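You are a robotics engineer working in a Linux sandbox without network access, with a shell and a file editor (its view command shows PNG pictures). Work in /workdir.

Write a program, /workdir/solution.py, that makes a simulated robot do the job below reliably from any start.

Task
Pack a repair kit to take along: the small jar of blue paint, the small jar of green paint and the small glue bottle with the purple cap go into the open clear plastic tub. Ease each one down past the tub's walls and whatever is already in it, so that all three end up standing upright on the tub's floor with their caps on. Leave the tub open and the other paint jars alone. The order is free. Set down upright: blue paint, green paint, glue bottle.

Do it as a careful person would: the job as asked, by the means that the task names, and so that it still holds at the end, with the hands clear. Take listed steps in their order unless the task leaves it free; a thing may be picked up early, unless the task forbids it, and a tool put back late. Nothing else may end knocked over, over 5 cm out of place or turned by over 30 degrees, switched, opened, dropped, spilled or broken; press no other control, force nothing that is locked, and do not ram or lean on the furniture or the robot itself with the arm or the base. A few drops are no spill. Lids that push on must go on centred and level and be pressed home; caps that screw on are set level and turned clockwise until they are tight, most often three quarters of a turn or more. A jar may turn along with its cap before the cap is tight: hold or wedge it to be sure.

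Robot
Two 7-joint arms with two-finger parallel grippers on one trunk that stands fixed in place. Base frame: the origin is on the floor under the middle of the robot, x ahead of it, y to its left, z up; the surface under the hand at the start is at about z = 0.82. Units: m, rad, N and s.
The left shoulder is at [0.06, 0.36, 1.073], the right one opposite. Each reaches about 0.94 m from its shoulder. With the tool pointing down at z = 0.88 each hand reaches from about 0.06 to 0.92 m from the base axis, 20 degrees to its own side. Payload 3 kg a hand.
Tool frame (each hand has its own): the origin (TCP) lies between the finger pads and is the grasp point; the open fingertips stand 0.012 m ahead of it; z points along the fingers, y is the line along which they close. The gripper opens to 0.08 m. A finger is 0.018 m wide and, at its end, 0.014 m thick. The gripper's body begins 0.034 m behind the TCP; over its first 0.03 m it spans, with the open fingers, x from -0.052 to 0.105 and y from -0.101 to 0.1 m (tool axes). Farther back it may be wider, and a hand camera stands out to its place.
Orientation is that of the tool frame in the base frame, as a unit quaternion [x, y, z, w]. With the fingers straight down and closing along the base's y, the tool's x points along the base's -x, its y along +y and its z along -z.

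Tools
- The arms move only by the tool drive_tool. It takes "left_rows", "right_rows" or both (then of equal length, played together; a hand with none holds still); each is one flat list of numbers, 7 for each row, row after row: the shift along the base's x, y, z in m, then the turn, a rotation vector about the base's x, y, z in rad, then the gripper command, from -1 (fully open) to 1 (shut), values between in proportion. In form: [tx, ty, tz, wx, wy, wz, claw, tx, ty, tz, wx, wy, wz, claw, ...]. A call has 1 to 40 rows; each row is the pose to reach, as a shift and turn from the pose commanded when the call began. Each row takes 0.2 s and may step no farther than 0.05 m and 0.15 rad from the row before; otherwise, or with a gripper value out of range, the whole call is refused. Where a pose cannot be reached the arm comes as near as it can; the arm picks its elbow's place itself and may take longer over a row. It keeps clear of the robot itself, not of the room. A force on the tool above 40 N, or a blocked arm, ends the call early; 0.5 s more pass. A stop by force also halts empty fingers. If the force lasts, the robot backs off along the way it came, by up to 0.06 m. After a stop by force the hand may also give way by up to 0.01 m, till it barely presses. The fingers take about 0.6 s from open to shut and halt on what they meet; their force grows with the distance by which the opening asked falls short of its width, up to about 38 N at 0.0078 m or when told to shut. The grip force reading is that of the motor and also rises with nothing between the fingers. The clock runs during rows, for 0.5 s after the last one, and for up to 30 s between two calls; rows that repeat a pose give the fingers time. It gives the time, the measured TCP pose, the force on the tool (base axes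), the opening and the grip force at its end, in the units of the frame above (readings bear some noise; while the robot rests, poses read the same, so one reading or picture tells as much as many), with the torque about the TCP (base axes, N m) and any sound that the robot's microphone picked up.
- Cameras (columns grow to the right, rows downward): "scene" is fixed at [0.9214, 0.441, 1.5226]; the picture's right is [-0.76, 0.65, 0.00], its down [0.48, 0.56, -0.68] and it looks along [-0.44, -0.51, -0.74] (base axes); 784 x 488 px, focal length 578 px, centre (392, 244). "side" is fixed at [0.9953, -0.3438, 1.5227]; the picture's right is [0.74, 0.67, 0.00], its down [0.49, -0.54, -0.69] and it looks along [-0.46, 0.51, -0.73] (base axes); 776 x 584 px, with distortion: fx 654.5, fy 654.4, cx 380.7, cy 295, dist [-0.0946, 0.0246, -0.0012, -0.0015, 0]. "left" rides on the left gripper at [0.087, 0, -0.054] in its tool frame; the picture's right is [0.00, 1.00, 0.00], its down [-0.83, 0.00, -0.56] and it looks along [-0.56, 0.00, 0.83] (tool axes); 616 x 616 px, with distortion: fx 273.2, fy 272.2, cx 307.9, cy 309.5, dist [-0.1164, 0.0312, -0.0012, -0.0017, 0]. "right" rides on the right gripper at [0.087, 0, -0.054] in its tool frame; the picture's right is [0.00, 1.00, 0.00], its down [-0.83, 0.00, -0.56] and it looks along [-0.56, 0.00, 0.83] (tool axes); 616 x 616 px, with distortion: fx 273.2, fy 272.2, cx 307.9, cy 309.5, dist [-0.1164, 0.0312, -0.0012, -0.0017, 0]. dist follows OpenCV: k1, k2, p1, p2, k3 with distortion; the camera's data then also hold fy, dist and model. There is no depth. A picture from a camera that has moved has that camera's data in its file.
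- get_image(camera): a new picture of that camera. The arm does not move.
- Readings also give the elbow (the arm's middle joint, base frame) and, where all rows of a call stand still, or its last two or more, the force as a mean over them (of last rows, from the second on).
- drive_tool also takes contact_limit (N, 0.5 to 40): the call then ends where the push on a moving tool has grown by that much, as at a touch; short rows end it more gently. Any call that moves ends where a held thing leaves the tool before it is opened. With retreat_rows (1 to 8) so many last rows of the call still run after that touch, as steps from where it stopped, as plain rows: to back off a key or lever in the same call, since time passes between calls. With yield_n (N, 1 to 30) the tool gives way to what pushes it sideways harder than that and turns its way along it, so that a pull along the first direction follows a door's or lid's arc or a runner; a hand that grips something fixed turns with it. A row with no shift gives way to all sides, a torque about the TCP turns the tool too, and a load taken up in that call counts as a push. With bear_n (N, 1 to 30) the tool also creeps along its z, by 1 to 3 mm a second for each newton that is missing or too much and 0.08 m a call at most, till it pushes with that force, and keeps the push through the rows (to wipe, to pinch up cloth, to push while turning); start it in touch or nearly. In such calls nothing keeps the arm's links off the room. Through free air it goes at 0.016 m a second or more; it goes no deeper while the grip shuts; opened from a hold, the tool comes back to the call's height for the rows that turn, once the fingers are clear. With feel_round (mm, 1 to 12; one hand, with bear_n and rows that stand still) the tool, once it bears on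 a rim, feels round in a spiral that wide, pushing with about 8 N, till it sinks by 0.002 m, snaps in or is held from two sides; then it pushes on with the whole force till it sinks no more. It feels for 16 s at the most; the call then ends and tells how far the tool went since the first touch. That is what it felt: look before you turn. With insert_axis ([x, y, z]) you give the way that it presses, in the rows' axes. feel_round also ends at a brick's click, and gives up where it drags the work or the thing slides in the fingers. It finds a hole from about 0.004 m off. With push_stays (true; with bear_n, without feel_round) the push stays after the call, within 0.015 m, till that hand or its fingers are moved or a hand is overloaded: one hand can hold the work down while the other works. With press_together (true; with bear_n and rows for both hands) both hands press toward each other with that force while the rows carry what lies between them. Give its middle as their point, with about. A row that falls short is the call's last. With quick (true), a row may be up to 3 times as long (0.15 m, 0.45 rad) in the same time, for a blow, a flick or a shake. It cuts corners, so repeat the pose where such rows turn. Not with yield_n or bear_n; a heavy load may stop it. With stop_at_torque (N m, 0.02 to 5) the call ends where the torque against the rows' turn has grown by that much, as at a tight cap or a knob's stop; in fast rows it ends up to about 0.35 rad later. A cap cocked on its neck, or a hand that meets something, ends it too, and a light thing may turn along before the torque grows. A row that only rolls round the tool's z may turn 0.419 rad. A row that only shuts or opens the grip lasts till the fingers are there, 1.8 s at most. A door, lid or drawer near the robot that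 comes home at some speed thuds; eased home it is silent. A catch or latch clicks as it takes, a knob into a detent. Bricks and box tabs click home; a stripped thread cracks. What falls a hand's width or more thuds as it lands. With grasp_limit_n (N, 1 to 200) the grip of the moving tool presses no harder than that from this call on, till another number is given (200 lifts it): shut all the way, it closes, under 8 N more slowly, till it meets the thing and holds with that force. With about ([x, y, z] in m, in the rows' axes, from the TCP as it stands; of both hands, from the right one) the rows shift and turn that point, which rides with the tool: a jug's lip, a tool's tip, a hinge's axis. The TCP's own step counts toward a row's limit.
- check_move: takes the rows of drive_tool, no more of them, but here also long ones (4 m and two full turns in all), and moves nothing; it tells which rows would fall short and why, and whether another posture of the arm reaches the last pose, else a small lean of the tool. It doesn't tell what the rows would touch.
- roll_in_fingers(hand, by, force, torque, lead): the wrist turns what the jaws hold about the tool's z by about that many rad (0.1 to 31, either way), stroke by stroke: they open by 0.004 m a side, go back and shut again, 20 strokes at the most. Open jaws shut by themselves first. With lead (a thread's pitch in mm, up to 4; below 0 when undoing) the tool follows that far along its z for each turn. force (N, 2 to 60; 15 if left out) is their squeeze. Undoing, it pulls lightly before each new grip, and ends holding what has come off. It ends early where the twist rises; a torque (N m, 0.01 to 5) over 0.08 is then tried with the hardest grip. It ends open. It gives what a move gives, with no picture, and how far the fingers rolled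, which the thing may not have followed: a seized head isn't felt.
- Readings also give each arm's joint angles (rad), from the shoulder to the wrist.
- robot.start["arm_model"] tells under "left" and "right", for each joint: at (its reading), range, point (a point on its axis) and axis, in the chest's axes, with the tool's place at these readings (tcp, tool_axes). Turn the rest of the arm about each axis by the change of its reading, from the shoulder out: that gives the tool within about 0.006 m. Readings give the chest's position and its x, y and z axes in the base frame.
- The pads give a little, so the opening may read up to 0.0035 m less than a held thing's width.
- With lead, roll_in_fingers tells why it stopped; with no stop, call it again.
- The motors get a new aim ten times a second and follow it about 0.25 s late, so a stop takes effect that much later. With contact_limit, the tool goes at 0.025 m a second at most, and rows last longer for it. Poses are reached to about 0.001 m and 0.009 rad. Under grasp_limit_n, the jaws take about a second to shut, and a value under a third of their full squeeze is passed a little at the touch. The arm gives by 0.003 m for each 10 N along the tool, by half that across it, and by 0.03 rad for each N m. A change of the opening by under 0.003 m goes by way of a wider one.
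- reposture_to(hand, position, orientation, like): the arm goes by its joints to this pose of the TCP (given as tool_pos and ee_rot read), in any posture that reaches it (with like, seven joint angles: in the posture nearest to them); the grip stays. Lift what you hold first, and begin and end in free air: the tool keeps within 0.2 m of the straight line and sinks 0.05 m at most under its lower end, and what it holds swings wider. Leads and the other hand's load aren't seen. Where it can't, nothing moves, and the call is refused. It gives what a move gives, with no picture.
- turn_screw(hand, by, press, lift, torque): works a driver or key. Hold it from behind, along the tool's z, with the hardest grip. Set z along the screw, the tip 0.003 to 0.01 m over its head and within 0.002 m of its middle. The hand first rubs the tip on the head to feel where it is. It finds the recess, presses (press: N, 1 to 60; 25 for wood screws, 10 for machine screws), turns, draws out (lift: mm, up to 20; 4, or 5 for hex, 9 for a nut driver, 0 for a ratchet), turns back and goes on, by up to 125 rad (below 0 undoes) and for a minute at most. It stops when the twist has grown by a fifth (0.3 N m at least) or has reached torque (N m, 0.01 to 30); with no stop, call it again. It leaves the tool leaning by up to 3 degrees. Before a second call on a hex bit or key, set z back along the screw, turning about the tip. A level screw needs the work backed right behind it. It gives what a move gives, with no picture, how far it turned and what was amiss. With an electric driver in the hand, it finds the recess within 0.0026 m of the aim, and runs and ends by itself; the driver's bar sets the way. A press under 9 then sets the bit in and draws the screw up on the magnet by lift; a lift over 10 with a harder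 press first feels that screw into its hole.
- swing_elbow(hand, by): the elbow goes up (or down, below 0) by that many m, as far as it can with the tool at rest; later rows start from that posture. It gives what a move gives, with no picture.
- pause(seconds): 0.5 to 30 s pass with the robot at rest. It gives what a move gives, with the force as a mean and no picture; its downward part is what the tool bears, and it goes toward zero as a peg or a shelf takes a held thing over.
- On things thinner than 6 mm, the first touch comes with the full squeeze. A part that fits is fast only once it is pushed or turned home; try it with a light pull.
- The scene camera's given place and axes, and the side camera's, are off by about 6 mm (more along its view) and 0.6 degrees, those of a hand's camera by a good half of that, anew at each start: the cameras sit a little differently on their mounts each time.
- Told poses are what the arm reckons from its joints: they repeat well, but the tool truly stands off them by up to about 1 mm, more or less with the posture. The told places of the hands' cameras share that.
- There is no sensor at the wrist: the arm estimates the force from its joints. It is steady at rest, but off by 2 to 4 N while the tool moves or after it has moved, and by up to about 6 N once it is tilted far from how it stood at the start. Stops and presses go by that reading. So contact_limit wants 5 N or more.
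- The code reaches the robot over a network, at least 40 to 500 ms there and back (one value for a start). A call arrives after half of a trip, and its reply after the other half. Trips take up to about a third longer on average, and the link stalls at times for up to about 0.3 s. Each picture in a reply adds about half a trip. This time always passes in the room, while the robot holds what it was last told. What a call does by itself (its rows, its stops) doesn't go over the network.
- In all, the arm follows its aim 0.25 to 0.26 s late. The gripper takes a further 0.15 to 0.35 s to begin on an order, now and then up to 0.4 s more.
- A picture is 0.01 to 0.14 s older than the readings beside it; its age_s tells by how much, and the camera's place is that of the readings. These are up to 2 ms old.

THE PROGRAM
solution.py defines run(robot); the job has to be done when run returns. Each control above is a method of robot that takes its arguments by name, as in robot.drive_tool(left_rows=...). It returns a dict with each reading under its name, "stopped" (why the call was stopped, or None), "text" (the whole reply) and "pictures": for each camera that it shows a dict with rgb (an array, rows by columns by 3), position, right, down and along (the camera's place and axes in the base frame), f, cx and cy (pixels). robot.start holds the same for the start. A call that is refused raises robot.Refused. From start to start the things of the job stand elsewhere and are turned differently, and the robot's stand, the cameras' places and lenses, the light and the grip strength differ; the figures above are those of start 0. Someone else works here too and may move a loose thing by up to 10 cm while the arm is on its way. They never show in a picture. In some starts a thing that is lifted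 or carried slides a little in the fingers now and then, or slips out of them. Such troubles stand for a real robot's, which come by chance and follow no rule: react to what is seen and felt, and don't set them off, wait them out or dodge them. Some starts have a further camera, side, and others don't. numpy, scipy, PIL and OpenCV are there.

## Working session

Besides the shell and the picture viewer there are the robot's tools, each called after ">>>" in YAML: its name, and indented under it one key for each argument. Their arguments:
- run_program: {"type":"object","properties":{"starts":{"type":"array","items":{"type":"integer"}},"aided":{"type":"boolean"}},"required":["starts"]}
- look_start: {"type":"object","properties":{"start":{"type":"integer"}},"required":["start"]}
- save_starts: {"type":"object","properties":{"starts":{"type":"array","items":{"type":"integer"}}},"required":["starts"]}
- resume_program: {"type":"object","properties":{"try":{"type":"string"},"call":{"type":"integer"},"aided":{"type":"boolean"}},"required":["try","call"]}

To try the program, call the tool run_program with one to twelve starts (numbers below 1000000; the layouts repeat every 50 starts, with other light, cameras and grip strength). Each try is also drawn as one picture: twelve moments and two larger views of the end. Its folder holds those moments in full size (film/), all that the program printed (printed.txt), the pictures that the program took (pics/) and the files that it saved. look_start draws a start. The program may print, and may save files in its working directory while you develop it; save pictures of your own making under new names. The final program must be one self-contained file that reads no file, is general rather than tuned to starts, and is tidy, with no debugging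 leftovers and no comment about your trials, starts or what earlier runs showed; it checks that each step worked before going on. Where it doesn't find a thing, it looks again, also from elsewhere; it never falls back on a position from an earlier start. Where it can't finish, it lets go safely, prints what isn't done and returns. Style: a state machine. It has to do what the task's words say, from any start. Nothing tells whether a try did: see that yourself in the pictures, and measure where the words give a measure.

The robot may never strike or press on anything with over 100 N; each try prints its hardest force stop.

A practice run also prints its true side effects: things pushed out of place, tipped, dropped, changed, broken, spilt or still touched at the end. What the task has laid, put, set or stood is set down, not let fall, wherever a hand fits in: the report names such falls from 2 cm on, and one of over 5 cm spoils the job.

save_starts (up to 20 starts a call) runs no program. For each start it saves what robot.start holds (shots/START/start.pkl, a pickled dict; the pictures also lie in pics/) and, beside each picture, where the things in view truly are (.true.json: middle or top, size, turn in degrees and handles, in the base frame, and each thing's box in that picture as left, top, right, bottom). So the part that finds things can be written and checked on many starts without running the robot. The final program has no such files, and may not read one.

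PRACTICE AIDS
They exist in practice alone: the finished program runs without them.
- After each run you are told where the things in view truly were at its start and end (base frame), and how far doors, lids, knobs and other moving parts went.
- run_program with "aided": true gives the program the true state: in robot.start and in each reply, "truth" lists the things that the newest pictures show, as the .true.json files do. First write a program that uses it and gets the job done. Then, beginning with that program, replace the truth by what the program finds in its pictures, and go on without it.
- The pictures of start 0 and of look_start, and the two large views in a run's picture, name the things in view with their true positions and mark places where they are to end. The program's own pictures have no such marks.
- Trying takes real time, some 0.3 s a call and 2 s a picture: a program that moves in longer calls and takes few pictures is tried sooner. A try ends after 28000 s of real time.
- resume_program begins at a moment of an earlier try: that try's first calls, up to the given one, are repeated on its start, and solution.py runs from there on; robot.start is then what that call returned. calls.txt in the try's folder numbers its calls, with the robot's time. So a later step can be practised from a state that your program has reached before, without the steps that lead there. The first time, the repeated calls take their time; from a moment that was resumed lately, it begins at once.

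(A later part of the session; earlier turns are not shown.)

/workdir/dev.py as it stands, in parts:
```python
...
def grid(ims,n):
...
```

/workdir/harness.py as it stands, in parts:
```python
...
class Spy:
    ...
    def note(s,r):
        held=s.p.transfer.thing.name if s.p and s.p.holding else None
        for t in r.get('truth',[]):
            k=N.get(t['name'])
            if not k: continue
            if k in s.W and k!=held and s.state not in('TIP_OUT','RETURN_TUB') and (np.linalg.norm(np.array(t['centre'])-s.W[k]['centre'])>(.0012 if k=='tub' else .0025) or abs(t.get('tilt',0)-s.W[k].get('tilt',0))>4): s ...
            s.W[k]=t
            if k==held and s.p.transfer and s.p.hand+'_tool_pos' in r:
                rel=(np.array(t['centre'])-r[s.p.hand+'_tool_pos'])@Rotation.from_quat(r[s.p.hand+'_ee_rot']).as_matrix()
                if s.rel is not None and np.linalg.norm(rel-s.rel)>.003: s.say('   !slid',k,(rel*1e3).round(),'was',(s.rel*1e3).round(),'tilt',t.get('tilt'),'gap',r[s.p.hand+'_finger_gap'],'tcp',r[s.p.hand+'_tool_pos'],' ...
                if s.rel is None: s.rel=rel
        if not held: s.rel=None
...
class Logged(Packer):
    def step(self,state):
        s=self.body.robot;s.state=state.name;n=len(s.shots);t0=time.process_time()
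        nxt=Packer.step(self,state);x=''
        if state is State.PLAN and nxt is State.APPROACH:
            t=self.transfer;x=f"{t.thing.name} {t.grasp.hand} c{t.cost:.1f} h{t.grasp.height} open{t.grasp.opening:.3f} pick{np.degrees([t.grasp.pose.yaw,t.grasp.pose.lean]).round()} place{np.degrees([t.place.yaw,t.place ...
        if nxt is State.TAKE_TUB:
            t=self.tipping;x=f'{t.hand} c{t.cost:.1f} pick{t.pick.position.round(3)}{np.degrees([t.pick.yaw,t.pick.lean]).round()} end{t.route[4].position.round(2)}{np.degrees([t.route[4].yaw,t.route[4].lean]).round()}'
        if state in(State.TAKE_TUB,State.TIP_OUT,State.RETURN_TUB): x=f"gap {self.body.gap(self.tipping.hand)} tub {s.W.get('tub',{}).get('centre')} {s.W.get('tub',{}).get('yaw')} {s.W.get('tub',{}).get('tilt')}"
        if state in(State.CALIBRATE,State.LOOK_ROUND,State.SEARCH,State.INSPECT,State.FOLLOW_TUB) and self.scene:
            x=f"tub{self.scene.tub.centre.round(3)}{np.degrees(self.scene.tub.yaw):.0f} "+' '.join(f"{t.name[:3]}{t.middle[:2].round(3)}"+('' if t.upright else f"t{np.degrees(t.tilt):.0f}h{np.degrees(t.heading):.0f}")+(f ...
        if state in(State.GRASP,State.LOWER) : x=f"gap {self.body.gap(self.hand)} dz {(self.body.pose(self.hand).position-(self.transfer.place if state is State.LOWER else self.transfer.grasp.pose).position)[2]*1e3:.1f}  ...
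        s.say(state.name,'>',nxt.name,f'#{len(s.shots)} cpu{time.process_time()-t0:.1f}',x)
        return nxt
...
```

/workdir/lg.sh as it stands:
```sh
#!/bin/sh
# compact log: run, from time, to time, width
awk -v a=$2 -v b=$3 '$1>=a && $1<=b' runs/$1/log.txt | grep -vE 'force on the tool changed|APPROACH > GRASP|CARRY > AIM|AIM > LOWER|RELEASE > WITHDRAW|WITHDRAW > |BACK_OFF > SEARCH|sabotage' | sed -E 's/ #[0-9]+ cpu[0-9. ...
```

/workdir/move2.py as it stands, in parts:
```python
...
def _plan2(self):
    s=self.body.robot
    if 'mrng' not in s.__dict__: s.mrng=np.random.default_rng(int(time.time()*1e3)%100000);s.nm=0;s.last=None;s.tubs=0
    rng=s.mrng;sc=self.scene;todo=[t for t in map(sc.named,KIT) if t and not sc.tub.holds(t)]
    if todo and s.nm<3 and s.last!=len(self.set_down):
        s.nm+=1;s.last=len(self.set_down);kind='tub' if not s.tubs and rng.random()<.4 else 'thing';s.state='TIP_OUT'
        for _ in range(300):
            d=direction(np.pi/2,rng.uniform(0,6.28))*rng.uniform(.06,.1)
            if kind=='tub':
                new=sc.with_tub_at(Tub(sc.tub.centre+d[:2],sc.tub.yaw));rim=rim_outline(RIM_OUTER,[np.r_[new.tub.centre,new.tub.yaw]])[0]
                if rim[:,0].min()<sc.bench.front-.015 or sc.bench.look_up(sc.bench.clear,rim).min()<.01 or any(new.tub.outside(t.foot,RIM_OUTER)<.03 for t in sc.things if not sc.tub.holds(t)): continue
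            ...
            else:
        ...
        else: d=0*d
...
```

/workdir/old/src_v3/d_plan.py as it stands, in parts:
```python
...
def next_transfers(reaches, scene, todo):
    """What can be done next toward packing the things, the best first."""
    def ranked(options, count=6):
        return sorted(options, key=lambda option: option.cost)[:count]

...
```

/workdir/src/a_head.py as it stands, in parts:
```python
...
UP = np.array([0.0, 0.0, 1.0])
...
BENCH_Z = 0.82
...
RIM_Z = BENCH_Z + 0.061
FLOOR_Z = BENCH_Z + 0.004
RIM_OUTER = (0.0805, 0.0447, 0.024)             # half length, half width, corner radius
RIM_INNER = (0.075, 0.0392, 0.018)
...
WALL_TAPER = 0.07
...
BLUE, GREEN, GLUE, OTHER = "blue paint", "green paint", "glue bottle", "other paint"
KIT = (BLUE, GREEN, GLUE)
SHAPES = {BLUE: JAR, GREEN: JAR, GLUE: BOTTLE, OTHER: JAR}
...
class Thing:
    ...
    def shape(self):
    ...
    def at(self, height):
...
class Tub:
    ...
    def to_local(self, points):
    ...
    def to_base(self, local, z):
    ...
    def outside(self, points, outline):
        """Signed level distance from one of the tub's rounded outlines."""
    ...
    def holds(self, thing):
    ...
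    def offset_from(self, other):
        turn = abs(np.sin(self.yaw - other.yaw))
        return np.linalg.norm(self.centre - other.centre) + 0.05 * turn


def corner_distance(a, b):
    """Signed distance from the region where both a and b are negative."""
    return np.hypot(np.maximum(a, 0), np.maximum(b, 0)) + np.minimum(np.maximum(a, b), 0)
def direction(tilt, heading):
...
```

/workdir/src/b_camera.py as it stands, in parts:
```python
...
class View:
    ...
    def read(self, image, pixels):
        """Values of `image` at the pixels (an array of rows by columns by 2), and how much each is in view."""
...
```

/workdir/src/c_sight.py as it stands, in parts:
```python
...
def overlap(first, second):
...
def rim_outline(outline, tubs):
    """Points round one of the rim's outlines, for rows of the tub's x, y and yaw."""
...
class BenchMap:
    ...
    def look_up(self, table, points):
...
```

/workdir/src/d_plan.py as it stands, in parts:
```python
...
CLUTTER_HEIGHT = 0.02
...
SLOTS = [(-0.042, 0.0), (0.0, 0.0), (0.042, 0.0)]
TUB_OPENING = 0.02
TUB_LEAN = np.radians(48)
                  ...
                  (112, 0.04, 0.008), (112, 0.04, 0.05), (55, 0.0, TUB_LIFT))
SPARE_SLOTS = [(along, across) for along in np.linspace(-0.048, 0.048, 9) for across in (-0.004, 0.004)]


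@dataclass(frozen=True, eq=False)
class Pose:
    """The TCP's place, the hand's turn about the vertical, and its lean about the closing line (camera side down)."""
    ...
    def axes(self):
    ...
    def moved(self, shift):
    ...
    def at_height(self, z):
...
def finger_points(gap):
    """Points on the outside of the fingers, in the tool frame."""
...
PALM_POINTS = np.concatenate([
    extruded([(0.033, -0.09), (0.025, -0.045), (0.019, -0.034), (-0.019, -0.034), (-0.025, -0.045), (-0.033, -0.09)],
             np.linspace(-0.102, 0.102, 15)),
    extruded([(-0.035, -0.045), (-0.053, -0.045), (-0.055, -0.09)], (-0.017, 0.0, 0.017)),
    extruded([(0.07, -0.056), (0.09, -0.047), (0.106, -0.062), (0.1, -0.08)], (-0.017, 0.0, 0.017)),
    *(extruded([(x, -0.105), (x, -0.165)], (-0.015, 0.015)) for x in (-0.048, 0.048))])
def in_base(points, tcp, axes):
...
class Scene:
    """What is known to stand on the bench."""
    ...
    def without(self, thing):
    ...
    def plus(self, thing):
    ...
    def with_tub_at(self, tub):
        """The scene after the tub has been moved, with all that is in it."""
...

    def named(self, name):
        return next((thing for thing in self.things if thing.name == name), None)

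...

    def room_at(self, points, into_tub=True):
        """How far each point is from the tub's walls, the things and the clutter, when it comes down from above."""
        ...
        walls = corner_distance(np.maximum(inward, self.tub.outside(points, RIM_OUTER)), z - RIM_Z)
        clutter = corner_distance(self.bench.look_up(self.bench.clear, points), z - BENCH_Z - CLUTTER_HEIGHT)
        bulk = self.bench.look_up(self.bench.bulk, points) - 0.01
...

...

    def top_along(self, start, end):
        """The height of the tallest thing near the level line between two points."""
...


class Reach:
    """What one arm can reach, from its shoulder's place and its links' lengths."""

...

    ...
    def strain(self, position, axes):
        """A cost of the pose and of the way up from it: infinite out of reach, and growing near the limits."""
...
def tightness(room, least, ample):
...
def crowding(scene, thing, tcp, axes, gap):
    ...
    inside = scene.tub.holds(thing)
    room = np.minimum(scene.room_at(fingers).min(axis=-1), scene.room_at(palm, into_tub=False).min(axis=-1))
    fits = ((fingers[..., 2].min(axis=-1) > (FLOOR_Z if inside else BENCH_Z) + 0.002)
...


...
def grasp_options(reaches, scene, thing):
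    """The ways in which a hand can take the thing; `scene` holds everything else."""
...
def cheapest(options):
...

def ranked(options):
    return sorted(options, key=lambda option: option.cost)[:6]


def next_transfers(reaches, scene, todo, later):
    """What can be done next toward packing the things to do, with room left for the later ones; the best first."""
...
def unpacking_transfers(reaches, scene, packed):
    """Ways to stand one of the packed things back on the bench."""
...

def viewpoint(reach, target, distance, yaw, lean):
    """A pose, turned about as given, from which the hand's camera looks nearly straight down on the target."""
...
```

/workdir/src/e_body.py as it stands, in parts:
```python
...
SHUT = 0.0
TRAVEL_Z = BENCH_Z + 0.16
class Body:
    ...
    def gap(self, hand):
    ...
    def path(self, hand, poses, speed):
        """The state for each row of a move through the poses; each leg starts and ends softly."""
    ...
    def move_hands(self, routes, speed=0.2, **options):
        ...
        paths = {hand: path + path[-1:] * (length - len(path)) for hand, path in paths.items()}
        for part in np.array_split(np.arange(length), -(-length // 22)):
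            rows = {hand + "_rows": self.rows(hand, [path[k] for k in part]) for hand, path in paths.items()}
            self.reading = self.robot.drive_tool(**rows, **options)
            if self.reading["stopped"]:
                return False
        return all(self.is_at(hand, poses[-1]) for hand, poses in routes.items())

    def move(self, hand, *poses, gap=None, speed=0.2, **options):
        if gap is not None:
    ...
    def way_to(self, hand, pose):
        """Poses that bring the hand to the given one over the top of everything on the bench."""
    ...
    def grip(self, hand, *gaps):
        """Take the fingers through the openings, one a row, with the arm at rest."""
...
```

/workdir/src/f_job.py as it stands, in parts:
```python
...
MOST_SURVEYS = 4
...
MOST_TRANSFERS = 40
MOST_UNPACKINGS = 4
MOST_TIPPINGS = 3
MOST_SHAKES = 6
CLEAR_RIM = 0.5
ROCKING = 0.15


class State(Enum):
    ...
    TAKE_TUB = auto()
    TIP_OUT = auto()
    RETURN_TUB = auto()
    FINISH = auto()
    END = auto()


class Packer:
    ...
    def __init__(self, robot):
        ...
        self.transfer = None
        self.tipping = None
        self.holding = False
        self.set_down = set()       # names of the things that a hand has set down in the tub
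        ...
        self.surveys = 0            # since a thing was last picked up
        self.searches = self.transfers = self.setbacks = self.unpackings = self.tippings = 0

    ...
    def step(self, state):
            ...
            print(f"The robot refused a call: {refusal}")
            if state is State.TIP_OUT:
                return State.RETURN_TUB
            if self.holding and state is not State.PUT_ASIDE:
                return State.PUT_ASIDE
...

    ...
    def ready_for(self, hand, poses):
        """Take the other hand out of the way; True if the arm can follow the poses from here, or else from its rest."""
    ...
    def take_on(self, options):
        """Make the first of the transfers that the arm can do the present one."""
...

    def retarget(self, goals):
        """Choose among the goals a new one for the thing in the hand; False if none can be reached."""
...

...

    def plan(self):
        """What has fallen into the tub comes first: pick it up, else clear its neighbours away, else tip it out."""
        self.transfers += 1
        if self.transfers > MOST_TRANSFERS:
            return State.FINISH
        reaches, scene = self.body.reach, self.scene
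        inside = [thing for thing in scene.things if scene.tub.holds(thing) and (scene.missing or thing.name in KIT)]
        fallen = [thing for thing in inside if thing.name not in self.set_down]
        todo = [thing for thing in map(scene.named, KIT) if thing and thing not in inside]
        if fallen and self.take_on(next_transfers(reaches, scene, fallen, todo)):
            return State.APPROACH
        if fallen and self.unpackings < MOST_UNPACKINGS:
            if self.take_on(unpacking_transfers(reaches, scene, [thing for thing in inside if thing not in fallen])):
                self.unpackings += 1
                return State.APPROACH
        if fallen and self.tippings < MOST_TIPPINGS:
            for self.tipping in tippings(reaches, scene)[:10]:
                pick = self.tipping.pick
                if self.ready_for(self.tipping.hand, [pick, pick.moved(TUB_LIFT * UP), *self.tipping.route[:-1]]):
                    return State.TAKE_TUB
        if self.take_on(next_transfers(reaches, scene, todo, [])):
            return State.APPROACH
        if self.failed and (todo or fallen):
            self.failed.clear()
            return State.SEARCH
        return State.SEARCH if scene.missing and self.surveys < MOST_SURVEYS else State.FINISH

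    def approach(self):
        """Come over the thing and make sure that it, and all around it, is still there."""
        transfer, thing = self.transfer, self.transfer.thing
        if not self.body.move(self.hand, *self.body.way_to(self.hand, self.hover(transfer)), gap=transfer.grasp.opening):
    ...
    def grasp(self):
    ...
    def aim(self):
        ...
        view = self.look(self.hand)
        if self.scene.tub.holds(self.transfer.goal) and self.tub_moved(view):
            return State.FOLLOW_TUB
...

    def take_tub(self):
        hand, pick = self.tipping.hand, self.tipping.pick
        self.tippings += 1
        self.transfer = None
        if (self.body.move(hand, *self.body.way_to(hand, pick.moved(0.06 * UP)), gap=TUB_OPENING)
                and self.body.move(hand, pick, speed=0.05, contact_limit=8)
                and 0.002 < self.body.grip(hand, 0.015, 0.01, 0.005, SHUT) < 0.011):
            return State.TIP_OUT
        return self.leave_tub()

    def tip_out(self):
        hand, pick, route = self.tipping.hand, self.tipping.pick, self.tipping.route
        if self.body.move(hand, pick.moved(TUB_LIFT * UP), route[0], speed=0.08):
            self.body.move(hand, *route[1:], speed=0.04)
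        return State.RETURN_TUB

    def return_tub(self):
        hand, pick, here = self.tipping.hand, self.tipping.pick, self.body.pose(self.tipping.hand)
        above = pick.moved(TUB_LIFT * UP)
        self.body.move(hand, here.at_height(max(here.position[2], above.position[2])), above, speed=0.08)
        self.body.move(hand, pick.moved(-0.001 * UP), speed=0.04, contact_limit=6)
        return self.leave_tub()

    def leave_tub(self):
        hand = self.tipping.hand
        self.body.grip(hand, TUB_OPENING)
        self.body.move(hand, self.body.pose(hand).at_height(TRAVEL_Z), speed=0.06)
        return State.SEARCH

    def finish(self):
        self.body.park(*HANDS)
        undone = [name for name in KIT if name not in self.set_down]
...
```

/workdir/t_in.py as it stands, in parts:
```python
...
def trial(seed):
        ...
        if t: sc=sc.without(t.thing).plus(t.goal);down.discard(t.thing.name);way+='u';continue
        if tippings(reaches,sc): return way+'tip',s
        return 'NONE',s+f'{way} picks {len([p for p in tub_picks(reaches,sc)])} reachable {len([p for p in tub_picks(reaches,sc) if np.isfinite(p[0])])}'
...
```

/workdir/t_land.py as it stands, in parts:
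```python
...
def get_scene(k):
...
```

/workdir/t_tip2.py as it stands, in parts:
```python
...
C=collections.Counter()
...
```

```bash
cd /workdir; cat > lg2.sh <<'E'
#!/bin/sh
./lg.sh $1 $2 $3 ${4:-125} | grep -vE "LOWER > REL|GRASP > CARRY|slid|SEARCH > INSPECT|CARRY > BACK" | sed -E 's/ open[.0-9]+//; s/PLAN > APPROACH//; s/INSPECT > PLAN//; s/stopped in row//'
E
chmod +x lg2.sh; grep -n -E "TUB|TIP" runs/035_start151/log.txt | cut -c1-150 | head; grep -B3 refused runs/035_start159/log.txt | cut -c1-200; grep -E "TUB|TIP|moved tub" runs/035_start157/log.txt | cut -c1-150
```

```text
31:123.7 PLAN > TAKE_TUB #29 cpu1.6 right c11.0 pick[0.661 0.064 0.877][174. -48.] end[ 0.68 -0.09  0.94][460.  64.]
32:140.9 TAKE_TUB > TIP_OUT #29 cpu0.0 gap 0.0078 tub [0.701, 0.101, 0.851] -6.0 0
34:143.2 TIP_OUT > RETURN_TUB #29 cpu0.0 gap 0.0 tub [0.688, 0.093, 0.85] -10.0 0
36:153.5 RETURN_TUB > SEARCH #29 cpu0.0 gap 0.02 tub [0.688, 0.093, 0.85] -9.0 0
39:178.0 PLAN > TAKE_TUB #36 cpu1.0 right c10.8 pick[0.645 0.059 0.877][170. -48.] end[ 0.68 -0.09  0.94][460.  64.]
40:195.8 TAKE_TUB > TIP_OUT #36 cpu0.0 gap 0.0078 tub [0.688, 0.094, 0.85] -10.0 0
42:198.4 TIP_OUT > RETURN_TUB #36 cpu0.0 gap 0.0 tub [0.688, 0.094, 0.85] -10.0 0
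43:209.4 RETURN_TUB > SEARCH #36 cpu0.0 gap 0.02 tub [0.688, 0.094, 0.85] -10.0 0
86:444.1 AIM > FOLLOW_TUB #121 cpu0.1 
87:450.2 FOLLOW_TUB > PUT_ASIDE #124 cpu0.5 tub[ 0.94 -0.15]0 glu[ 0.76 -0.23] oth[0.76  0.349]
314.1 PLAN > APPROACH #52 cpu1.6 glue bottle right c10.8 h0.066 open0.040 pick[-80. -30.] place[443.  60.] goal[0.73 0.   0.82] tilt0
321.0 APPROACH > GRASP #53 cpu0.2 
326.9 GRASP > CARRY #53 cpu0.0 gap 0.0194 dz 0.2 in hand None
331.1    refused drive_tool row 1 steps farther than a row can; nothing moved
109.5    !moved tub [0.714, 0.028, 0.85] -> [0.712, 0.041, 0.85] yaw 16.0 tilt 0
121.4    !moved tub [0.712, 0.041, 0.85] -> [0.711, 0.041, 0.978] yaw 16.0 tilt 2
124.5    !moved tub [0.711, 0.041, 0.978] -> [0.675, 0.106, 0.979] yaw 32.0 tilt 1
126.6    !moved tub [0.675, 0.106, 0.979] -> [0.676, 0.105, 0.902] yaw 32.0 tilt 1
131.1    !moved tub [0.676, 0.105, 0.902] -> [0.676, 0.105, 0.874] yaw 32.0 tilt 0
134.6    !moved tub [0.676, 0.105, 0.874] -> [0.676, 0.105, 0.851] yaw 32.0 tilt 0
146.1    !moved tub [0.676, 0.105, 0.85] -> [0.677, 0.105, 0.851] yaw 32.0 tilt 0
210.2    !moved tub [0.677, 0.105, 0.85] -> [0.681, 0.105, 0.85] yaw 34.0 tilt 0
222.1    !moved tub [0.681, 0.105, 0.85] -> [0.68, 0.105, 0.978] yaw 34.0 tilt 2
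225.1    !moved tub [0.68, 0.105, 0.978] -> [0.652, 0.237, 0.979] yaw 1.0 tilt 2
227.2    !moved tub [0.652, 0.237, 0.98] -> [0.652, 0.236, 0.902] yaw 1.0 tilt 2
231.7    !moved tub [0.652, 0.236, 0.902] -> [0.652, 0.237, 0.872] yaw 1.0 tilt 2
235.1    !moved tub [0.652, 0.237, 0.872] -> [0.652, 0.236, 0.851] yaw 1.0 tilt 0
238.7    !moved tub [0.652, 0.236, 0.851] -> [0.653, 0.236, 0.85] yaw 1.0 tilt 0
246.7    !moved tub [0.653, 0.236, 0.85] -> [0.653, 0.237, 0.852] yaw 1.0 tilt 1
253.3    !moved tub [0.653, 0.237, 0.852] -> [0.653, 0.236, 0.85] yaw 1.0 tilt 0
279.8    !moved tub [0.653, 0.236, 0.85] -> [0.654, 0.238, 0.85] yaw 1.0 tilt 0
291.9    !moved tub [0.654, 0.238, 0.85] -> [0.653, 0.237, 0.978] yaw 2.0 tilt 2
294.9    !moved tub [0.653, 0.237, 0.978] -> [0.741, 0.078, 0.979] yaw 83.0 tilt 1
298.1    !moved tub [0.741, 0.078, 0.979] -> [0.828, 0.066, 0.982] yaw 151.0 tilt 0
301.2    !moved tub [0.828, 0.066, 0.982] -> [0.827, 0.067, 0.914] yaw 151.0 tilt 8
305.9    !moved tub [0.827, 0.067, 0.914] -> [0.826, 0.067, 0.883] yaw 152.0 tilt 7
309.2    !moved tub [0.826, 0.067, 0.883] -> [0.827, 0.067, 0.861] yaw 152.0 tilt 7
314.0    !moved tub [0.827, 0.067, 0.861] -> [0.829, 0.064, 0.85] yaw 152.0 tilt 0
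346.6    !moved tub [0.829, 0.064, 0.85] -> [0.826, 0.063, 0.85] yaw 150.0 tilt 0
358.8    !moved tub [0.826, 0.063, 0.85] -> [0.826, 0.063, 0.98] yaw 150.0 tilt 0
361.7    !moved tub [0.826, 0.063, 0.98] -> [0.653, 0.167, 0.983] yaw 2.0 tilt 1
366.9    !moved tub [0.653, 0.167, 0.983] -> [0.655, 0.168, 0.912] yaw 2.0 tilt 8
371.3    !moved tub [0.655, 0.168, 0.912] -> [0.655, 0.168, 0.882] yaw 2.0 tilt 7
374.7    !moved tub [0.655, 0.168, 0.882] -> [0.655, 0.167, 0.86] yaw 2.0 tilt 6
377.8    !moved tub [0.655, 0.167, 0.86] -> [0.656, 0.169, 0.864] yaw 0.0 tilt 9
379.3    !moved tub [0.656, 0.169, 0.864] -> [0.651, 0.171, 0.85] yaw 0.0 tilt 0
617.8    !moved tub [0.652, 0.171, 0.85] -> [0.646, 0.171, 0.852] yaw 1.0 tilt 11
622.1    !moved tub [0.646, 0.171, 0.852] -> [0.652, 0.171, 0.85] yaw 1.0 tilt 0
770.4    !moved tub [0.654, 0.171, 0.85] -> [0.657, 0.172, 0.85] yaw 6.0 tilt 0
773.9    !moved tub [0.657, 0.172, 0.85] -> [0.655, 0.196, 0.851] yaw -11.0 tilt 1
786.3    !moved tub [0.655, 0.196, 0.851] -> [0.655, 0.196, 0.957] yaw -10.0 tilt 3
788.9    !moved tub [0.655, 0.196, 0.957] -> [0.651, 0.058, 0.961] yaw -9.0 tilt 3
791.0    !moved tub [0.651, 0.058, 0.961] -> [0.668, 0.049, 0.864] yaw -1.0 tilt 7
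795.5    !moved tub [0.668, 0.049, 0.864] -> [0.667, 0.05, 0.853] yaw -1.0 tilt 5
798.3    !moved tub [0.667, 0.05, 0.853] -> [0.668, 0.049, 0.959] yaw -1.0 tilt 7
800.8    !moved tub [0.668, 0.049, 0.959] -> [0.687, 0.063, 0.85] yaw -8.0 tilt 0
832.6 PLAN > TAKE_TUB #184 cpu1.4 right c9.0 pick[0.656 0.11  0.877][352.  48.] end[ 0.71 -0.17  0.94][ 80. -64.]
845.0 TAKE_TUB > TIP_OUT #184 cpu0.0 gap 0.0076 tub [0.687, 0.063, 0.851] -8.0 1
872.2 TIP_OUT > RETURN_TUB #184 cpu0.0 gap 0.007 tub [0.726, -0.292, 1.006] 80.0 55
889.6 RETURN_TUB > SEARCH #184 cpu0.0 gap 0.0202 tub [0.687, 0.064, 0.85] -8.0 0
```

```bash
cd /workdir && ./lg2.sh 035_start157 85 135 150 | grep -v "moved" | head; grep -E "GRASP > CARRY" runs/035_start157/log.txt | sed -n 3,8p | cut -c1-90; echo; awk '$1>=115 && $1<=146' runs/035_start151/log.txt | cut -c1-190 | sed 's/ oth\[[^]]*\]//'; ./lg2.sh 035_start151 209 450 130 | grep -v "^[0-9.]* tub" | head -24
```

```text
100.5  tub[.714 .03]25 gre[.799 -.13] glu[.761 -.229] blu[.791 .086]t90h105
100.5  blue left c23.3 h.012 pick[285. .] place[300. .] goal[.753 .147 .837] tilt90
222.1 GRASP > CARRY #56 cpu0.0 gap 0.0342 dz 0.0 in hand None
291.9 GRASP > CARRY #66 cpu0.0 gap 0.035 dz 0.4 in hand None
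358.8 GRASP > CARRY #76 cpu0.0 gap 0.0339 dz 0.5 in hand None
464.1 GRASP > CARRY #101 cpu0.0 gap 0.0308 dz 0.5 in hand None
499.8 GRASP > CARRY #107 cpu0.0 gap 0.0305 dz 0.6 in hand None
535.2 GRASP > CARRY #113 cpu0.0 gap 0.0305 dz 0.5 in hand None

118.3 INSPECT > PLAN #29 cpu0.1 tub[0.702 0.101]174 gre[ 0.799 -0.131] glu[ 0.76 -0.23] blu[0.744 0.093]t90h-117
123.7 PLAN > TAKE_TUB #29 cpu1.6 right c11.0 pick[0.661 0.064 0.877][174. -48.] end[ 0.68 -0.09  0.94][460.  64.]
140.9 TAKE_TUB > TIP_OUT #29 cpu0.0 gap 0.0078 tub [0.701, 0.101, 0.851] -6.0 0
140.9    stop stopped in row 9 (right hand): the held thing left the tool; the comma [0.6603, 0.0638, 0.9799] [1.6, 4.4, -0.1] 0.0
143.2 TIP_OUT > RETURN_TUB #29 cpu0.0 gap 0.0 tub [0.688, 0.093, 0.85] -10.0 0
144.7    stop stopped in row 13 (right hand): the force on the tool changed by as mu [0.661, 0.0632, 0.8954] [0.5, 3.2, 3.2] 0.0
209.4 RETURN_TUB > SEARCH gap .02 tub [.688, .094, .85] -10.0 0
219.9 SEARCH > LOOK_ROUND tub[.918 .146]90 gre[.799 -.131] glu[.761 -.23]
231.0 LOOK_ROUND > INSPECT tub[.918 .146]90 gre[.799 -.131] glu[.761 -.23] blu[1.037 .245]t19h14z.886
236.2  tub[.918 .146]90 gre[.799 -.131] glu[.761 -.23] blu[1.037 .245]t19h14z.886
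236.2  green left c105.7 h.048 pick[320. 33.] place[350. 33.] goal[.918 .146 .824] tilt0
263.6 INSPECT > SEARCH tub[.918 .146]90 glu[.761 -.23] blu[1.037 .245]t19h14z.886 gre[.918 .146]
268.6 SEARCH > SEARCH tub[.918 .146]90 glu[.761 -.23] blu[1.037 .245]t19h14z.886 gre[.918 .146]
278.8 SEARCH > SEARCH tub[.918 .146]90 glu[.761 -.23] blu[1.037 .245]t19h14z.886 gre[.918 .146]
286.3 SEARCH > LOOK_ROUND tub[1.011 .417]88 glu[.761 -.23]
295.8 LOOK_ROUND > SEARCH tub[1.011 .417]88 glu[.761 -.23] oth[1.097 .287]t114h0z.917 blu[.936 .371]t45h170z.901
309.4 SEARCH > LOOK_ROUND tub[.955 .197]0 glu[.76 -.23]
319.9 LOOK_ROUND > INSPECT tub[.955 .197]0 glu[.76 -.23] gre[.913 .143]t18h151 blu[1.07 .254]t30h9z.887
328.7  tub[.955 .197]0 glu[.76 -.23] gre[.913 .143]t18h151 blu[1.07 .254]t30h9z.887
328.7  green left c13.1 h.048 pick[331. 33.] place[340. 15.] goal[.78 .11 .82] tilt0
362.1 SEARCH > LOOK_ROUND tub[.917 .137]87 glu[.76 -.23] gre[.761 .123]
372.2 LOOK_ROUND > SEARCH tub[.917 .137]87 glu[.76 -.23] gre[.761 .123]
387.6 SEARCH > SEARCH tub[.917 .137]87 glu[.76 -.23] gre[.761 .123]
395.2 SEARCH > LOOK_ROUND tub[.919 .139]90 glu[.76 -.23] gre[.762 .123]
406.1 LOOK_ROUND > SEARCH tub[.919 .139]90 glu[.76 -.23] gre[.762 .123] oth[1.062 .243]t143h178z.924
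415.5 SEARCH > LOOK_ROUND tub[.917 .137]87 glu[.76 -.23] gre[.762 .123]
425.4 LOOK_ROUND > INSPECT tub[.917 .137]87 glu[.76 -.23] gre[.762 .123]
430.9  tub[.917 .137]87 glu[.76 -.23] gre[.762 .123]
430.9  green left c23.4 h.048 pick[337. 33.] place[347. 33.] goal[.917 .137 .824] tilt0
444.1 AIM > FOLLOW_TUB 
```

```bash
cd /workdir
python3 - <<'E'
p='src/d_plan.py';s=open(p).read()
old=s[s.index("    def room_at(self"):s.index("        clutter = corner_distance")]
new='''    def room_at(self, points, inside=True, outside=True):
        """How far each point is from the tub's walls, the things and the clutter, when it comes down from above.

        The space on a side of the walls that isn't allowed counts as wall too.
        """
        z = points[..., 2]
        inward = -self.tub.outside(points, RIM_INNER) - WALL_TAPER * np.maximum(RIM_Z - z, 0) if inside else -1.0
        outward = self.tub.outside(points, RIM_OUTER) if outside else -1.0
        walls = corner_distance(np.maximum(inward, outward), z - RIM_Z)
'''
s=s.replace(old,new)
s=s.replace("room = np.minimum(scene.room_at(fingers).min(axis=-1), scene.room_at(palm, into_tub=False).min(axis=-1))",
"room = np.minimum(scene.room_at(fingers, inside, not inside).min(axis=-1), scene.room_at(palm, inside=False).min(axis=-1))")
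old=s[s.index("    def top_along(self"):s.index("class Reach")]
new='''    def top_along(self, start, end, radius=0.06):
        """The height of the tallest thing near the level line between two points."""
        line = np.linspace(start, end, 30)
        tops = [max(thing.at(thing.shape.height)[2], thing.foot[2] + thing.shape.radius) for thing in self.things
                if np.linalg.norm((line - thing.middle)[:, :2], axis=-1).min() < radius]
        if self.tub.outside(line, RIM_OUTER).min() < radius:
            tops.append(RIM_Z)
        return max([BENCH_Z + CLUTTER_HEIGHT, *tops])


'''
s=s.replace(old,new)
s=s.replace('''    def named(self, name):''','''    def without_tub(self):
        return Scene(Tub(np.zeros(2), 0.0), tuple(thing for thing in self.things if not self.tub.holds(thing)), self.bench)

    def named(self, name):''')
old=s[s.index("TUB_OPENING = "):s.index("SPARE_SLOTS")]
s=s.replace(old,'')
old=s[s.index("@dataclass(frozen=True, eq=False)\nclass Tipping"):s.index("def viewpoint")]
vp=s[s.index("def viewpoint"):]
s=s[:s.index("@dataclass(frozen=True, eq=False)\nclass Tipping")]+vp+'''

# ---------------------------------------------------------------- moving the tub, to get at what has fallen

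TUB_OPENING = 0.02
# Grips on a long wall: the place along it, and the hand's turn from the tub's own and its lean.
SLIDING_HOLDS = list(itertools.product((0.0, -0.037, 0.037), (0.0, np.pi), (0.0, 0.4, -0.4)))
TIPPING_HOLDS = [(along, np.pi * (along * lean > 0), lean) for along in (-0.037, 0.037) for lean in (-0.84, 0.84)]
# The tub's tip in degrees, how far its lip is drawn back, and its height over the bench.
TIPPING_STAGES = ((72, 0.0, 0.006), (88, 0.0, 0.006), (100, 0.0, 0.006), (112, 0.0, 0.006), (112, 0.04, 0.008),
                  (112, 0.04, 0.05))


@dataclass(frozen=True, eq=False)
class TubMove:
    """How one hand takes the tub by its wall, brings it through some poses and sets it down."""
    cost: float
    hand: str
    pick: Pose
    route: tuple
    place: Pose


def tub_shell(tub):
    """Points round the tub's rim and round its foot."""
    rim, foot = (rim_outline(outline, [np.r_[tub.centre, tub.yaw]])[0] for outline in (RIM_OUTER, RIM_INNER))
    return np.r_[rim, foot + (BENCH_Z - RIM_Z) * UP]


def plain_tub_moves(reaches, scene, goal, holds):
    """The ways to bring the tub to the goal just clear of the bench, whatever is in its way."""
    scenes, hand_points = (scene, scene.with_tub_at(goal)), np.r_[finger_points(TUB_OPENING), PALM_POINTS]
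    for (along, turn, lean), side in itertools.product(holds, (-1, 1)):
        ends = [Pose(at.tub.to_base([along, 0.041 * side], RIM_Z - 0.004), at.tub.yaw + turn, lean) for at in scenes]
        room = min(at.room_at(in_base(hand_points, pose.position, pose.axes)).min() for at, pose in zip(scenes, ends))
        for hand, reach in reaches.items():
            cost = max(reach.strain(pose.position, pose.axes) for pose in ends) + tightness(room, 0.002, 0.004)
            if np.isfinite(cost):
                route = tuple(pose.moved(0.005 * UP) for pose in ends)
                yield TubMove(cost + lean ** 2 + 30 * abs(along), hand, ends[0], route, ends[1])


def slidings(reaches, scene, goal):
    """Ways to slide the tub to the goal without coming too near to anything, the best first."""
    rest, start, end = scene.without_tub(), tub_shell(scene.tub), tub_shell(scene.with_tub_at(goal).tub)
    room = rest.room_at(np.linspace(start, end, 8)).min(axis=-1)
    if room.min() < min(room[0], 0.005) - 0.002 or goal.centre[0] < min(scene.bench.front + 0.05, scene.tub.centre[0]) - 0.03:
        return []
    return ranked(plain_tub_moves(reaches, scene, goal, SLIDING_HOLDS))


def clearings(reaches, scene, things):
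    """Ways to slide the tub away from a thing beside it that no hand can take, the best first."""
    near = [thing for thing in things if scene.tub.outside(thing.middle, RIM_OUTER) < 0.15]
    found = []
    for thing, distance, heading in itertools.product(near, (0.035, 0.08), np.radians(np.arange(0, 360, 30))):
        goal = Tub(scene.tub.centre + distance * direction(np.pi / 2, heading)[:2], scene.tub.yaw)
        moves = slidings(reaches, scene, goal)
        if moves and goal.outside(thing.middle, RIM_OUTER) > scene.tub.outside(thing.middle, RIM_OUTER):
            onward = 100 * distance + cheapest(grasp_options(reaches, scene.without(thing).with_tub_at(goal), thing))
            found += [replace(move, cost=move.cost + onward) for move in moves[:2] if np.isfinite(onward)]
    return ranked(found)


def run_outs(scene, reach, count):
    """Places within reach for the tub's lip, with headings, beyond which the bench is free."""
    lips, found = scene.bench.grid[::6, ::6].reshape(-1, 3), []
    distance = np.linalg.norm(lips[:, :2] - scene.tub.centre, axis=-1)
    effort = 3 * distance + tightness(0.86 - np.linalg.norm((lips - reach.shoulder)[:, :2], axis=-1), 0.0, 0.15)
    for heading in np.radians(np.arange(80, 281, 20)):
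        lane = lips[:, None] + np.linspace(0.02, 0.12, 5)[:, None] * direction(np.pi / 2, heading)
        room = np.min([scene.room_at(lane + 0.01 * UP), scene.bench.look_up(scene.bench.openness, lane) + 0.03,
                       lane[..., 0] - scene.bench.front - 0.02, 0.84 - lane[..., 0], 0.5 - np.abs(lane[..., 1])], axis=(0, 2))
        cost = effort + tightness(room, 0.03, 0.1)
        found += [(cost[k], lips[k], heading) for k in np.argsort(cost)[:count] if np.isfinite(cost[k])]
    return found


def tippings(reaches, scene, goal):
    """Ways to let the tub's contents slide onto the bench and to set it down at the goal, the best first."""
    tub, rest, found = scene.tub, scene.without_tub(), []
    lanes = {hand: run_outs(scene.with_tub_at(goal), reach, 12) for hand, reach in reaches.items()}
    for move in plain_tub_moves(reaches, scene, goal, TIPPING_HOLDS):
        pick, place = move.pick, move.place
        lip = tub.to_base([-np.sign(tub.to_local(pick.position)[0]) * RIM_OUTER[0], 0.0], RIM_Z)
        shell, lip = ((points - pick.position) @ pick.axes for points in (tub_shell(tub), lip))
        for cost, spot, heading in lanes[move.hand]:
            lift = max(rest.top_along(end.middle, spot, 0.14) for end in (tub, goal)) + 0.018 - BENCH_Z
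            route = [pick.moved(lift * UP)]
            for tip, back, height in ((55, 0.0, lift), *TIPPING_STAGES, (55, 0.0, max(lift, 0.07))):
                pose = Pose(spot, heading + np.pi * (pick.lean < 0), pick.lean - np.sign(pick.lean) * np.radians(tip))
                pose = pose.moved(-pose.axes @ lip - back * direction(np.pi / 2, heading))
                pose = pose.at_height(BENCH_Z + height - (shell @ pose.axes.T)[:, 2].min())
                points = in_base(np.r_[PALM_POINTS, shell], pose.position, pose.axes)
                room = min(rest.room_at(points).min(), points[:len(PALM_POINTS), 2].min() - BENCH_Z - 0.03)
                cost = cost + (reaches[move.hand].strain(pose.position, pose.axes) + tightness(room, 0.005, 0.03)) / 4
                route.append(pose)
            if np.isfinite(cost):
                cost += move.cost + 30 * lift + 5 * max(pose.lean ** 2 for pose in route)
                found.append(replace(move, cost=cost, route=(*route, place.moved(max(lift, 0.07) * UP))))
    return ranked(found, 10)
'''
s=s.replace('''def ranked(options):
    return sorted(options, key=lambda option: option.cost)[:6]''','''def ranked(options, count=6):
    return sorted(options, key=lambda option: option.cost)[:count]''')
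open(p,'w').write(s)

p='src/e_body.py';s=open(p).read()
old=s[s.index("        for part in np.array_split"):s.index("            if self.reading[\"stopped\"]:")]
new='''        for part in np.array_split(np.arange(length), -(-length // 22)):
            stretch = slice(max(part[0] - 1, 0), part[-1] + 1)
            rows = {hand + "_rows": self.rows(hand, path[stretch]) for hand, path in paths.items()}
            try:
                self.reading = self.robot.drive_tool(**rows, **options)
            except self.robot.Refused:
                return False
'''
s=s.replace(old,new);open(p,'w').write(s)

p='src/f_job.py';s=open(p).read()
s=s.replace("MOST_TIPPINGS = 3","MOST_TUB_MOVES = 10")
s=s.replace("    TIP_OUT = auto()\n    RETURN_TUB = auto()\n","    MOVE_TUB = auto()\n    SET_TUB_DOWN = auto()\n    LEAVE_TUB = auto()\n")
s=s.replace("        self.tipping = None\n","        self.tub_move = None\n        self.home = None            # where the tub stood before a hand first moved it\n")
s=s.replace("self.unpackings = self.tippings = 0","self.unpackings = self.tub_moves = 0")
s=s.replace('''            if state is State.TIP_OUT:
                return State.RETURN_TUB
''','')
old=s[s.index("    def plan(self):"):s.index("    def approach(self):")]
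new='''    def plan(self):
        """What has fallen into the tub comes first: pick it up, else clear its neighbours away, else tip it out."""
        self.transfers += 1
        if self.transfers > MOST_TRANSFERS:
            return State.FINISH
        reaches, scene, home = self.body.reach, self.scene, self.home or self.scene.tub
        inside = [thing for thing in scene.things if scene.tub.holds(thing) and (scene.missing or thing.name in KIT)]
        fallen = [thing for thing in inside if thing.name not in self.set_down]
        todo = [thing for thing in map(scene.named, KIT) if thing and thing not in inside]
        if fallen and self.take_on(next_transfers(reaches, scene, fallen, todo)):
            return State.APPROACH
        if fallen and self.unpackings < MOST_UNPACKINGS:
            if self.take_on(unpacking_transfers(reaches, scene, [thing for thing in inside if thing not in fallen])):
                self.unpackings += 1
                return State.APPROACH
        if fallen and self.take_on_tub(tippings(reaches, scene, home)):
            return State.TAKE_TUB
        strayed = scene.tub.strays_from(home)
        if strayed and all(thing.upright for thing in todo) and self.take_on_tub(slidings(reaches, scene, home)):
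            return State.TAKE_TUB
        if self.take_on(next_transfers(reaches, scene, todo, [])):
            return State.APPROACH
        if self.failed and (todo or fallen):
            self.failed.clear()
            return State.SEARCH
        if self.take_on_tub(clearings(reaches, scene, todo)):
            return State.TAKE_TUB
        return State.SEARCH if scene.missing and self.surveys < MOST_SURVEYS else State.FINISH

'''
s=s.replace(old,new)
s=s.replace('''    def retarget(self, goals):''','''    def take_on_tub(self, options):
        """Make the first of the tub's moves that the arm can do the present one."""
        for move in options if self.tub_moves < MOST_TUB_MOVES else ():
            if self.ready_for(move.hand, [move.pick, *move.route[:-2], move.place]):
                self.tub_move, self.transfer, self.home = move, None, self.home or self.scene.tub
                self.tub_moves += 1
                return True
        return False

    def retarget(self, goals):''')
old=s[s.index("    def take_tub(self):"):s.index("    def finish(self):")]
new='''    def take_tub(self):
        """Grip the tub by its wall."""
        hand, pick = self.tub_move.hand, self.tub_move.pick
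        if (self.body.move(hand, *self.body.way_to(hand, pick.moved(0.06 * UP)), gap=TUB_OPENING)
                and self.body.move(hand, pick, speed=0.05, contact_limit=8)
                and WALL_GAPS[0] < self.body.grip(hand, 0.015, 0.01, 0.005, SHUT) < WALL_GAPS[1]):
            return State.MOVE_TUB
        return State.LEAVE_TUB

    def move_tub(self):
        """Take the tub along its route; if the arm can't follow that, straight to over its place."""
        hand, route = self.tub_move.hand, self.tub_move.route
        if not self.body.move(hand, *route, speed=0.05) and self.body.gap(hand) > WALL_GAPS[0]:
            here = self.body.pose(hand)
            self.body.move(hand, here.at_height(max(here.position[2], route[-1].position[2])), route[-1], speed=0.05)
        return State.SET_TUB_DOWN if self.body.gap(hand) > WALL_GAPS[0] else State.LEAVE_TUB

    def set_tub_down(self):
        self.body.move(self.tub_move.hand, self.tub_move.place.moved(-0.001 * UP), speed=0.04, contact_limit=6)
        return State.LEAVE_TUB

    def leave_tub(self):
        """Let go and lift the hand off the tub; the search then shows how it stands."""
        hand = self.tub_move.hand
        self.body.grip(hand, TUB_OPENING)
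        here = self.body.pose(hand)
        self.body.move(hand, here.at_height(max(here.position[2], TRAVEL_Z)), speed=0.06)
        self.surveys = 0
        return State.SEARCH

'''
s=s.replace(old,new)
s=s.replace("ROCKING = 0.15\n","ROCKING = 0.15\nWALL_GAPS = (0.002, 0.011)      # what the fingers read with the tub's wall between them\n")
open(p,'w').write(s)

p='src/a_head.py';s=open(p).read()
s=s.replace('''        return np.linalg.norm(self.centre - other.centre) + 0.05 * turn
''','''        return np.linalg.norm(self.centre - other.centre) + 0.05 * turn

    def strays_from(self, home):
        return np.linalg.norm(self.centre - home.centre) > 0.04 or abs(np.sin(self.yaw - home.yaw)) > 0.35
''')
open(p,'w').write(s)

p='harness.py';s=open(p).read()
s=s.replace("('TIP_OUT','RETURN_TUB')","('MOVE_TUB','SET_TUB_DOWN')").replace("State.TIP_OUT,State.RETURN_TUB","State.MOVE_TUB,State.LEAVE_TUB").replace("self.tipping","self.tub_move")
s=s.replace("end{t.route[4].position.round(2)}{np.degrees([t.route[4].yaw,t.route[4].lean]).round()}'","n{len(t.route)} lift{t.route[0].position[2]-t.pick.position[2]:.3f} to{(t.place.position-t.pick.position)[:2].round(3)}'")
open(p,'w').write(s)
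E
sed -i "s/s.state='TIP_OUT'/s.state='MOVE_TUB'/" move2.py; sed -i 's/TUB|TIP/TUB/' summ.sh; ./mk.sh
cat > t_clear.py <<'E'
from t_land import *
def case(key,tub,name,mid,h,inside=()):
    sc,reaches=get_scene(key);sc=replace(sc,tub=Tub(np.array(tub[:2]),np.radians(tub[2])));sc=sc.without(sc.named(name))
    for n,p in inside: sc=sc.without(sc.named(n)).plus(Thing(n,np.r_[p,FLOOR_Z],UP))
    ax=direction(np.pi/2,np.radians(h));th=Thing(name,np.r_[mid,BENCH_Z+SHAPES[name].radius]-SHAPES[name].height/2*ax,ax);sc=sc.plus(th)
    t0=time.time();t=next(next_transfers(reaches,sc,[th],[]),None);t1=time.time();C=clearings(reaches,sc,[th])
    print(key,t and (t.cost,t.grasp.height),[(m.hand,round(float(m.cost),1),(m.place.position-m.pick.position).round(3)[:2]) for m in C[:2]],round(t1-t0),round(time.time()-t1))
case(7,(.714,.03,25),BLUE,(.791,.086),105)
case(29,(.796,-.006,45),GREEN,(.871,-.102),54,((BLUE,(.794,-.005)),(GLUE,(.766,-.035))))
case(29,(.796,-.006,45),GREEN,(.871,-.102),-126,((BLUE,(.794,-.005)),(GLUE,(.766,-.035))))
case(17,(.745,.008,9),GREEN,(.8,-.06),22)
E
python3 t_clear.py; sed -i 's/tippings(reaches,sc)/tippings(reaches,sc,sc.tub)/g; s/ picks {len(\[p for p in tub_picks.*$/ picks {len(list(plain_tub_moves(reaches,sc,sc.tub,TIPPING_HOLDS)))}'"'"'/' t_in.py; time python3 t_in.py 0 80
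```

```text
7 None [('right', 3.8, array([ 0.   , -0.035])), ('right', 3.8, array([-0.018, -0.03 ]))] 0 1
29 None [('right', 7.5, array([-0.03 ,  0.017])), ('right', 7.5, array([-0.017,  0.03 ]))] 0 2
29 None [('right', 5.0, array([-0.017,  0.03 ])), ('right', 5.1, array([-0.03 ,  0.017]))] 0 2
17 None [('left', 9.7, array([0.  , 0.08])), ('right', 9.8, array([0.  , 0.08]))] 0 2
Counter({('pick', 'up'): 26, ('nofit', 'ly'): 19, ('utip', 'ly'): 12, ('tip', 'ly'): 8, ('utip', 'up'): 6, ('pick', 'ly'): 6, ('tip', 'up'): 1, ('upick', 'ly'): 1, ('upick', 'up'): 1})
real	1m55.138s
user	3m30.299s
sys	0m5.638s
```

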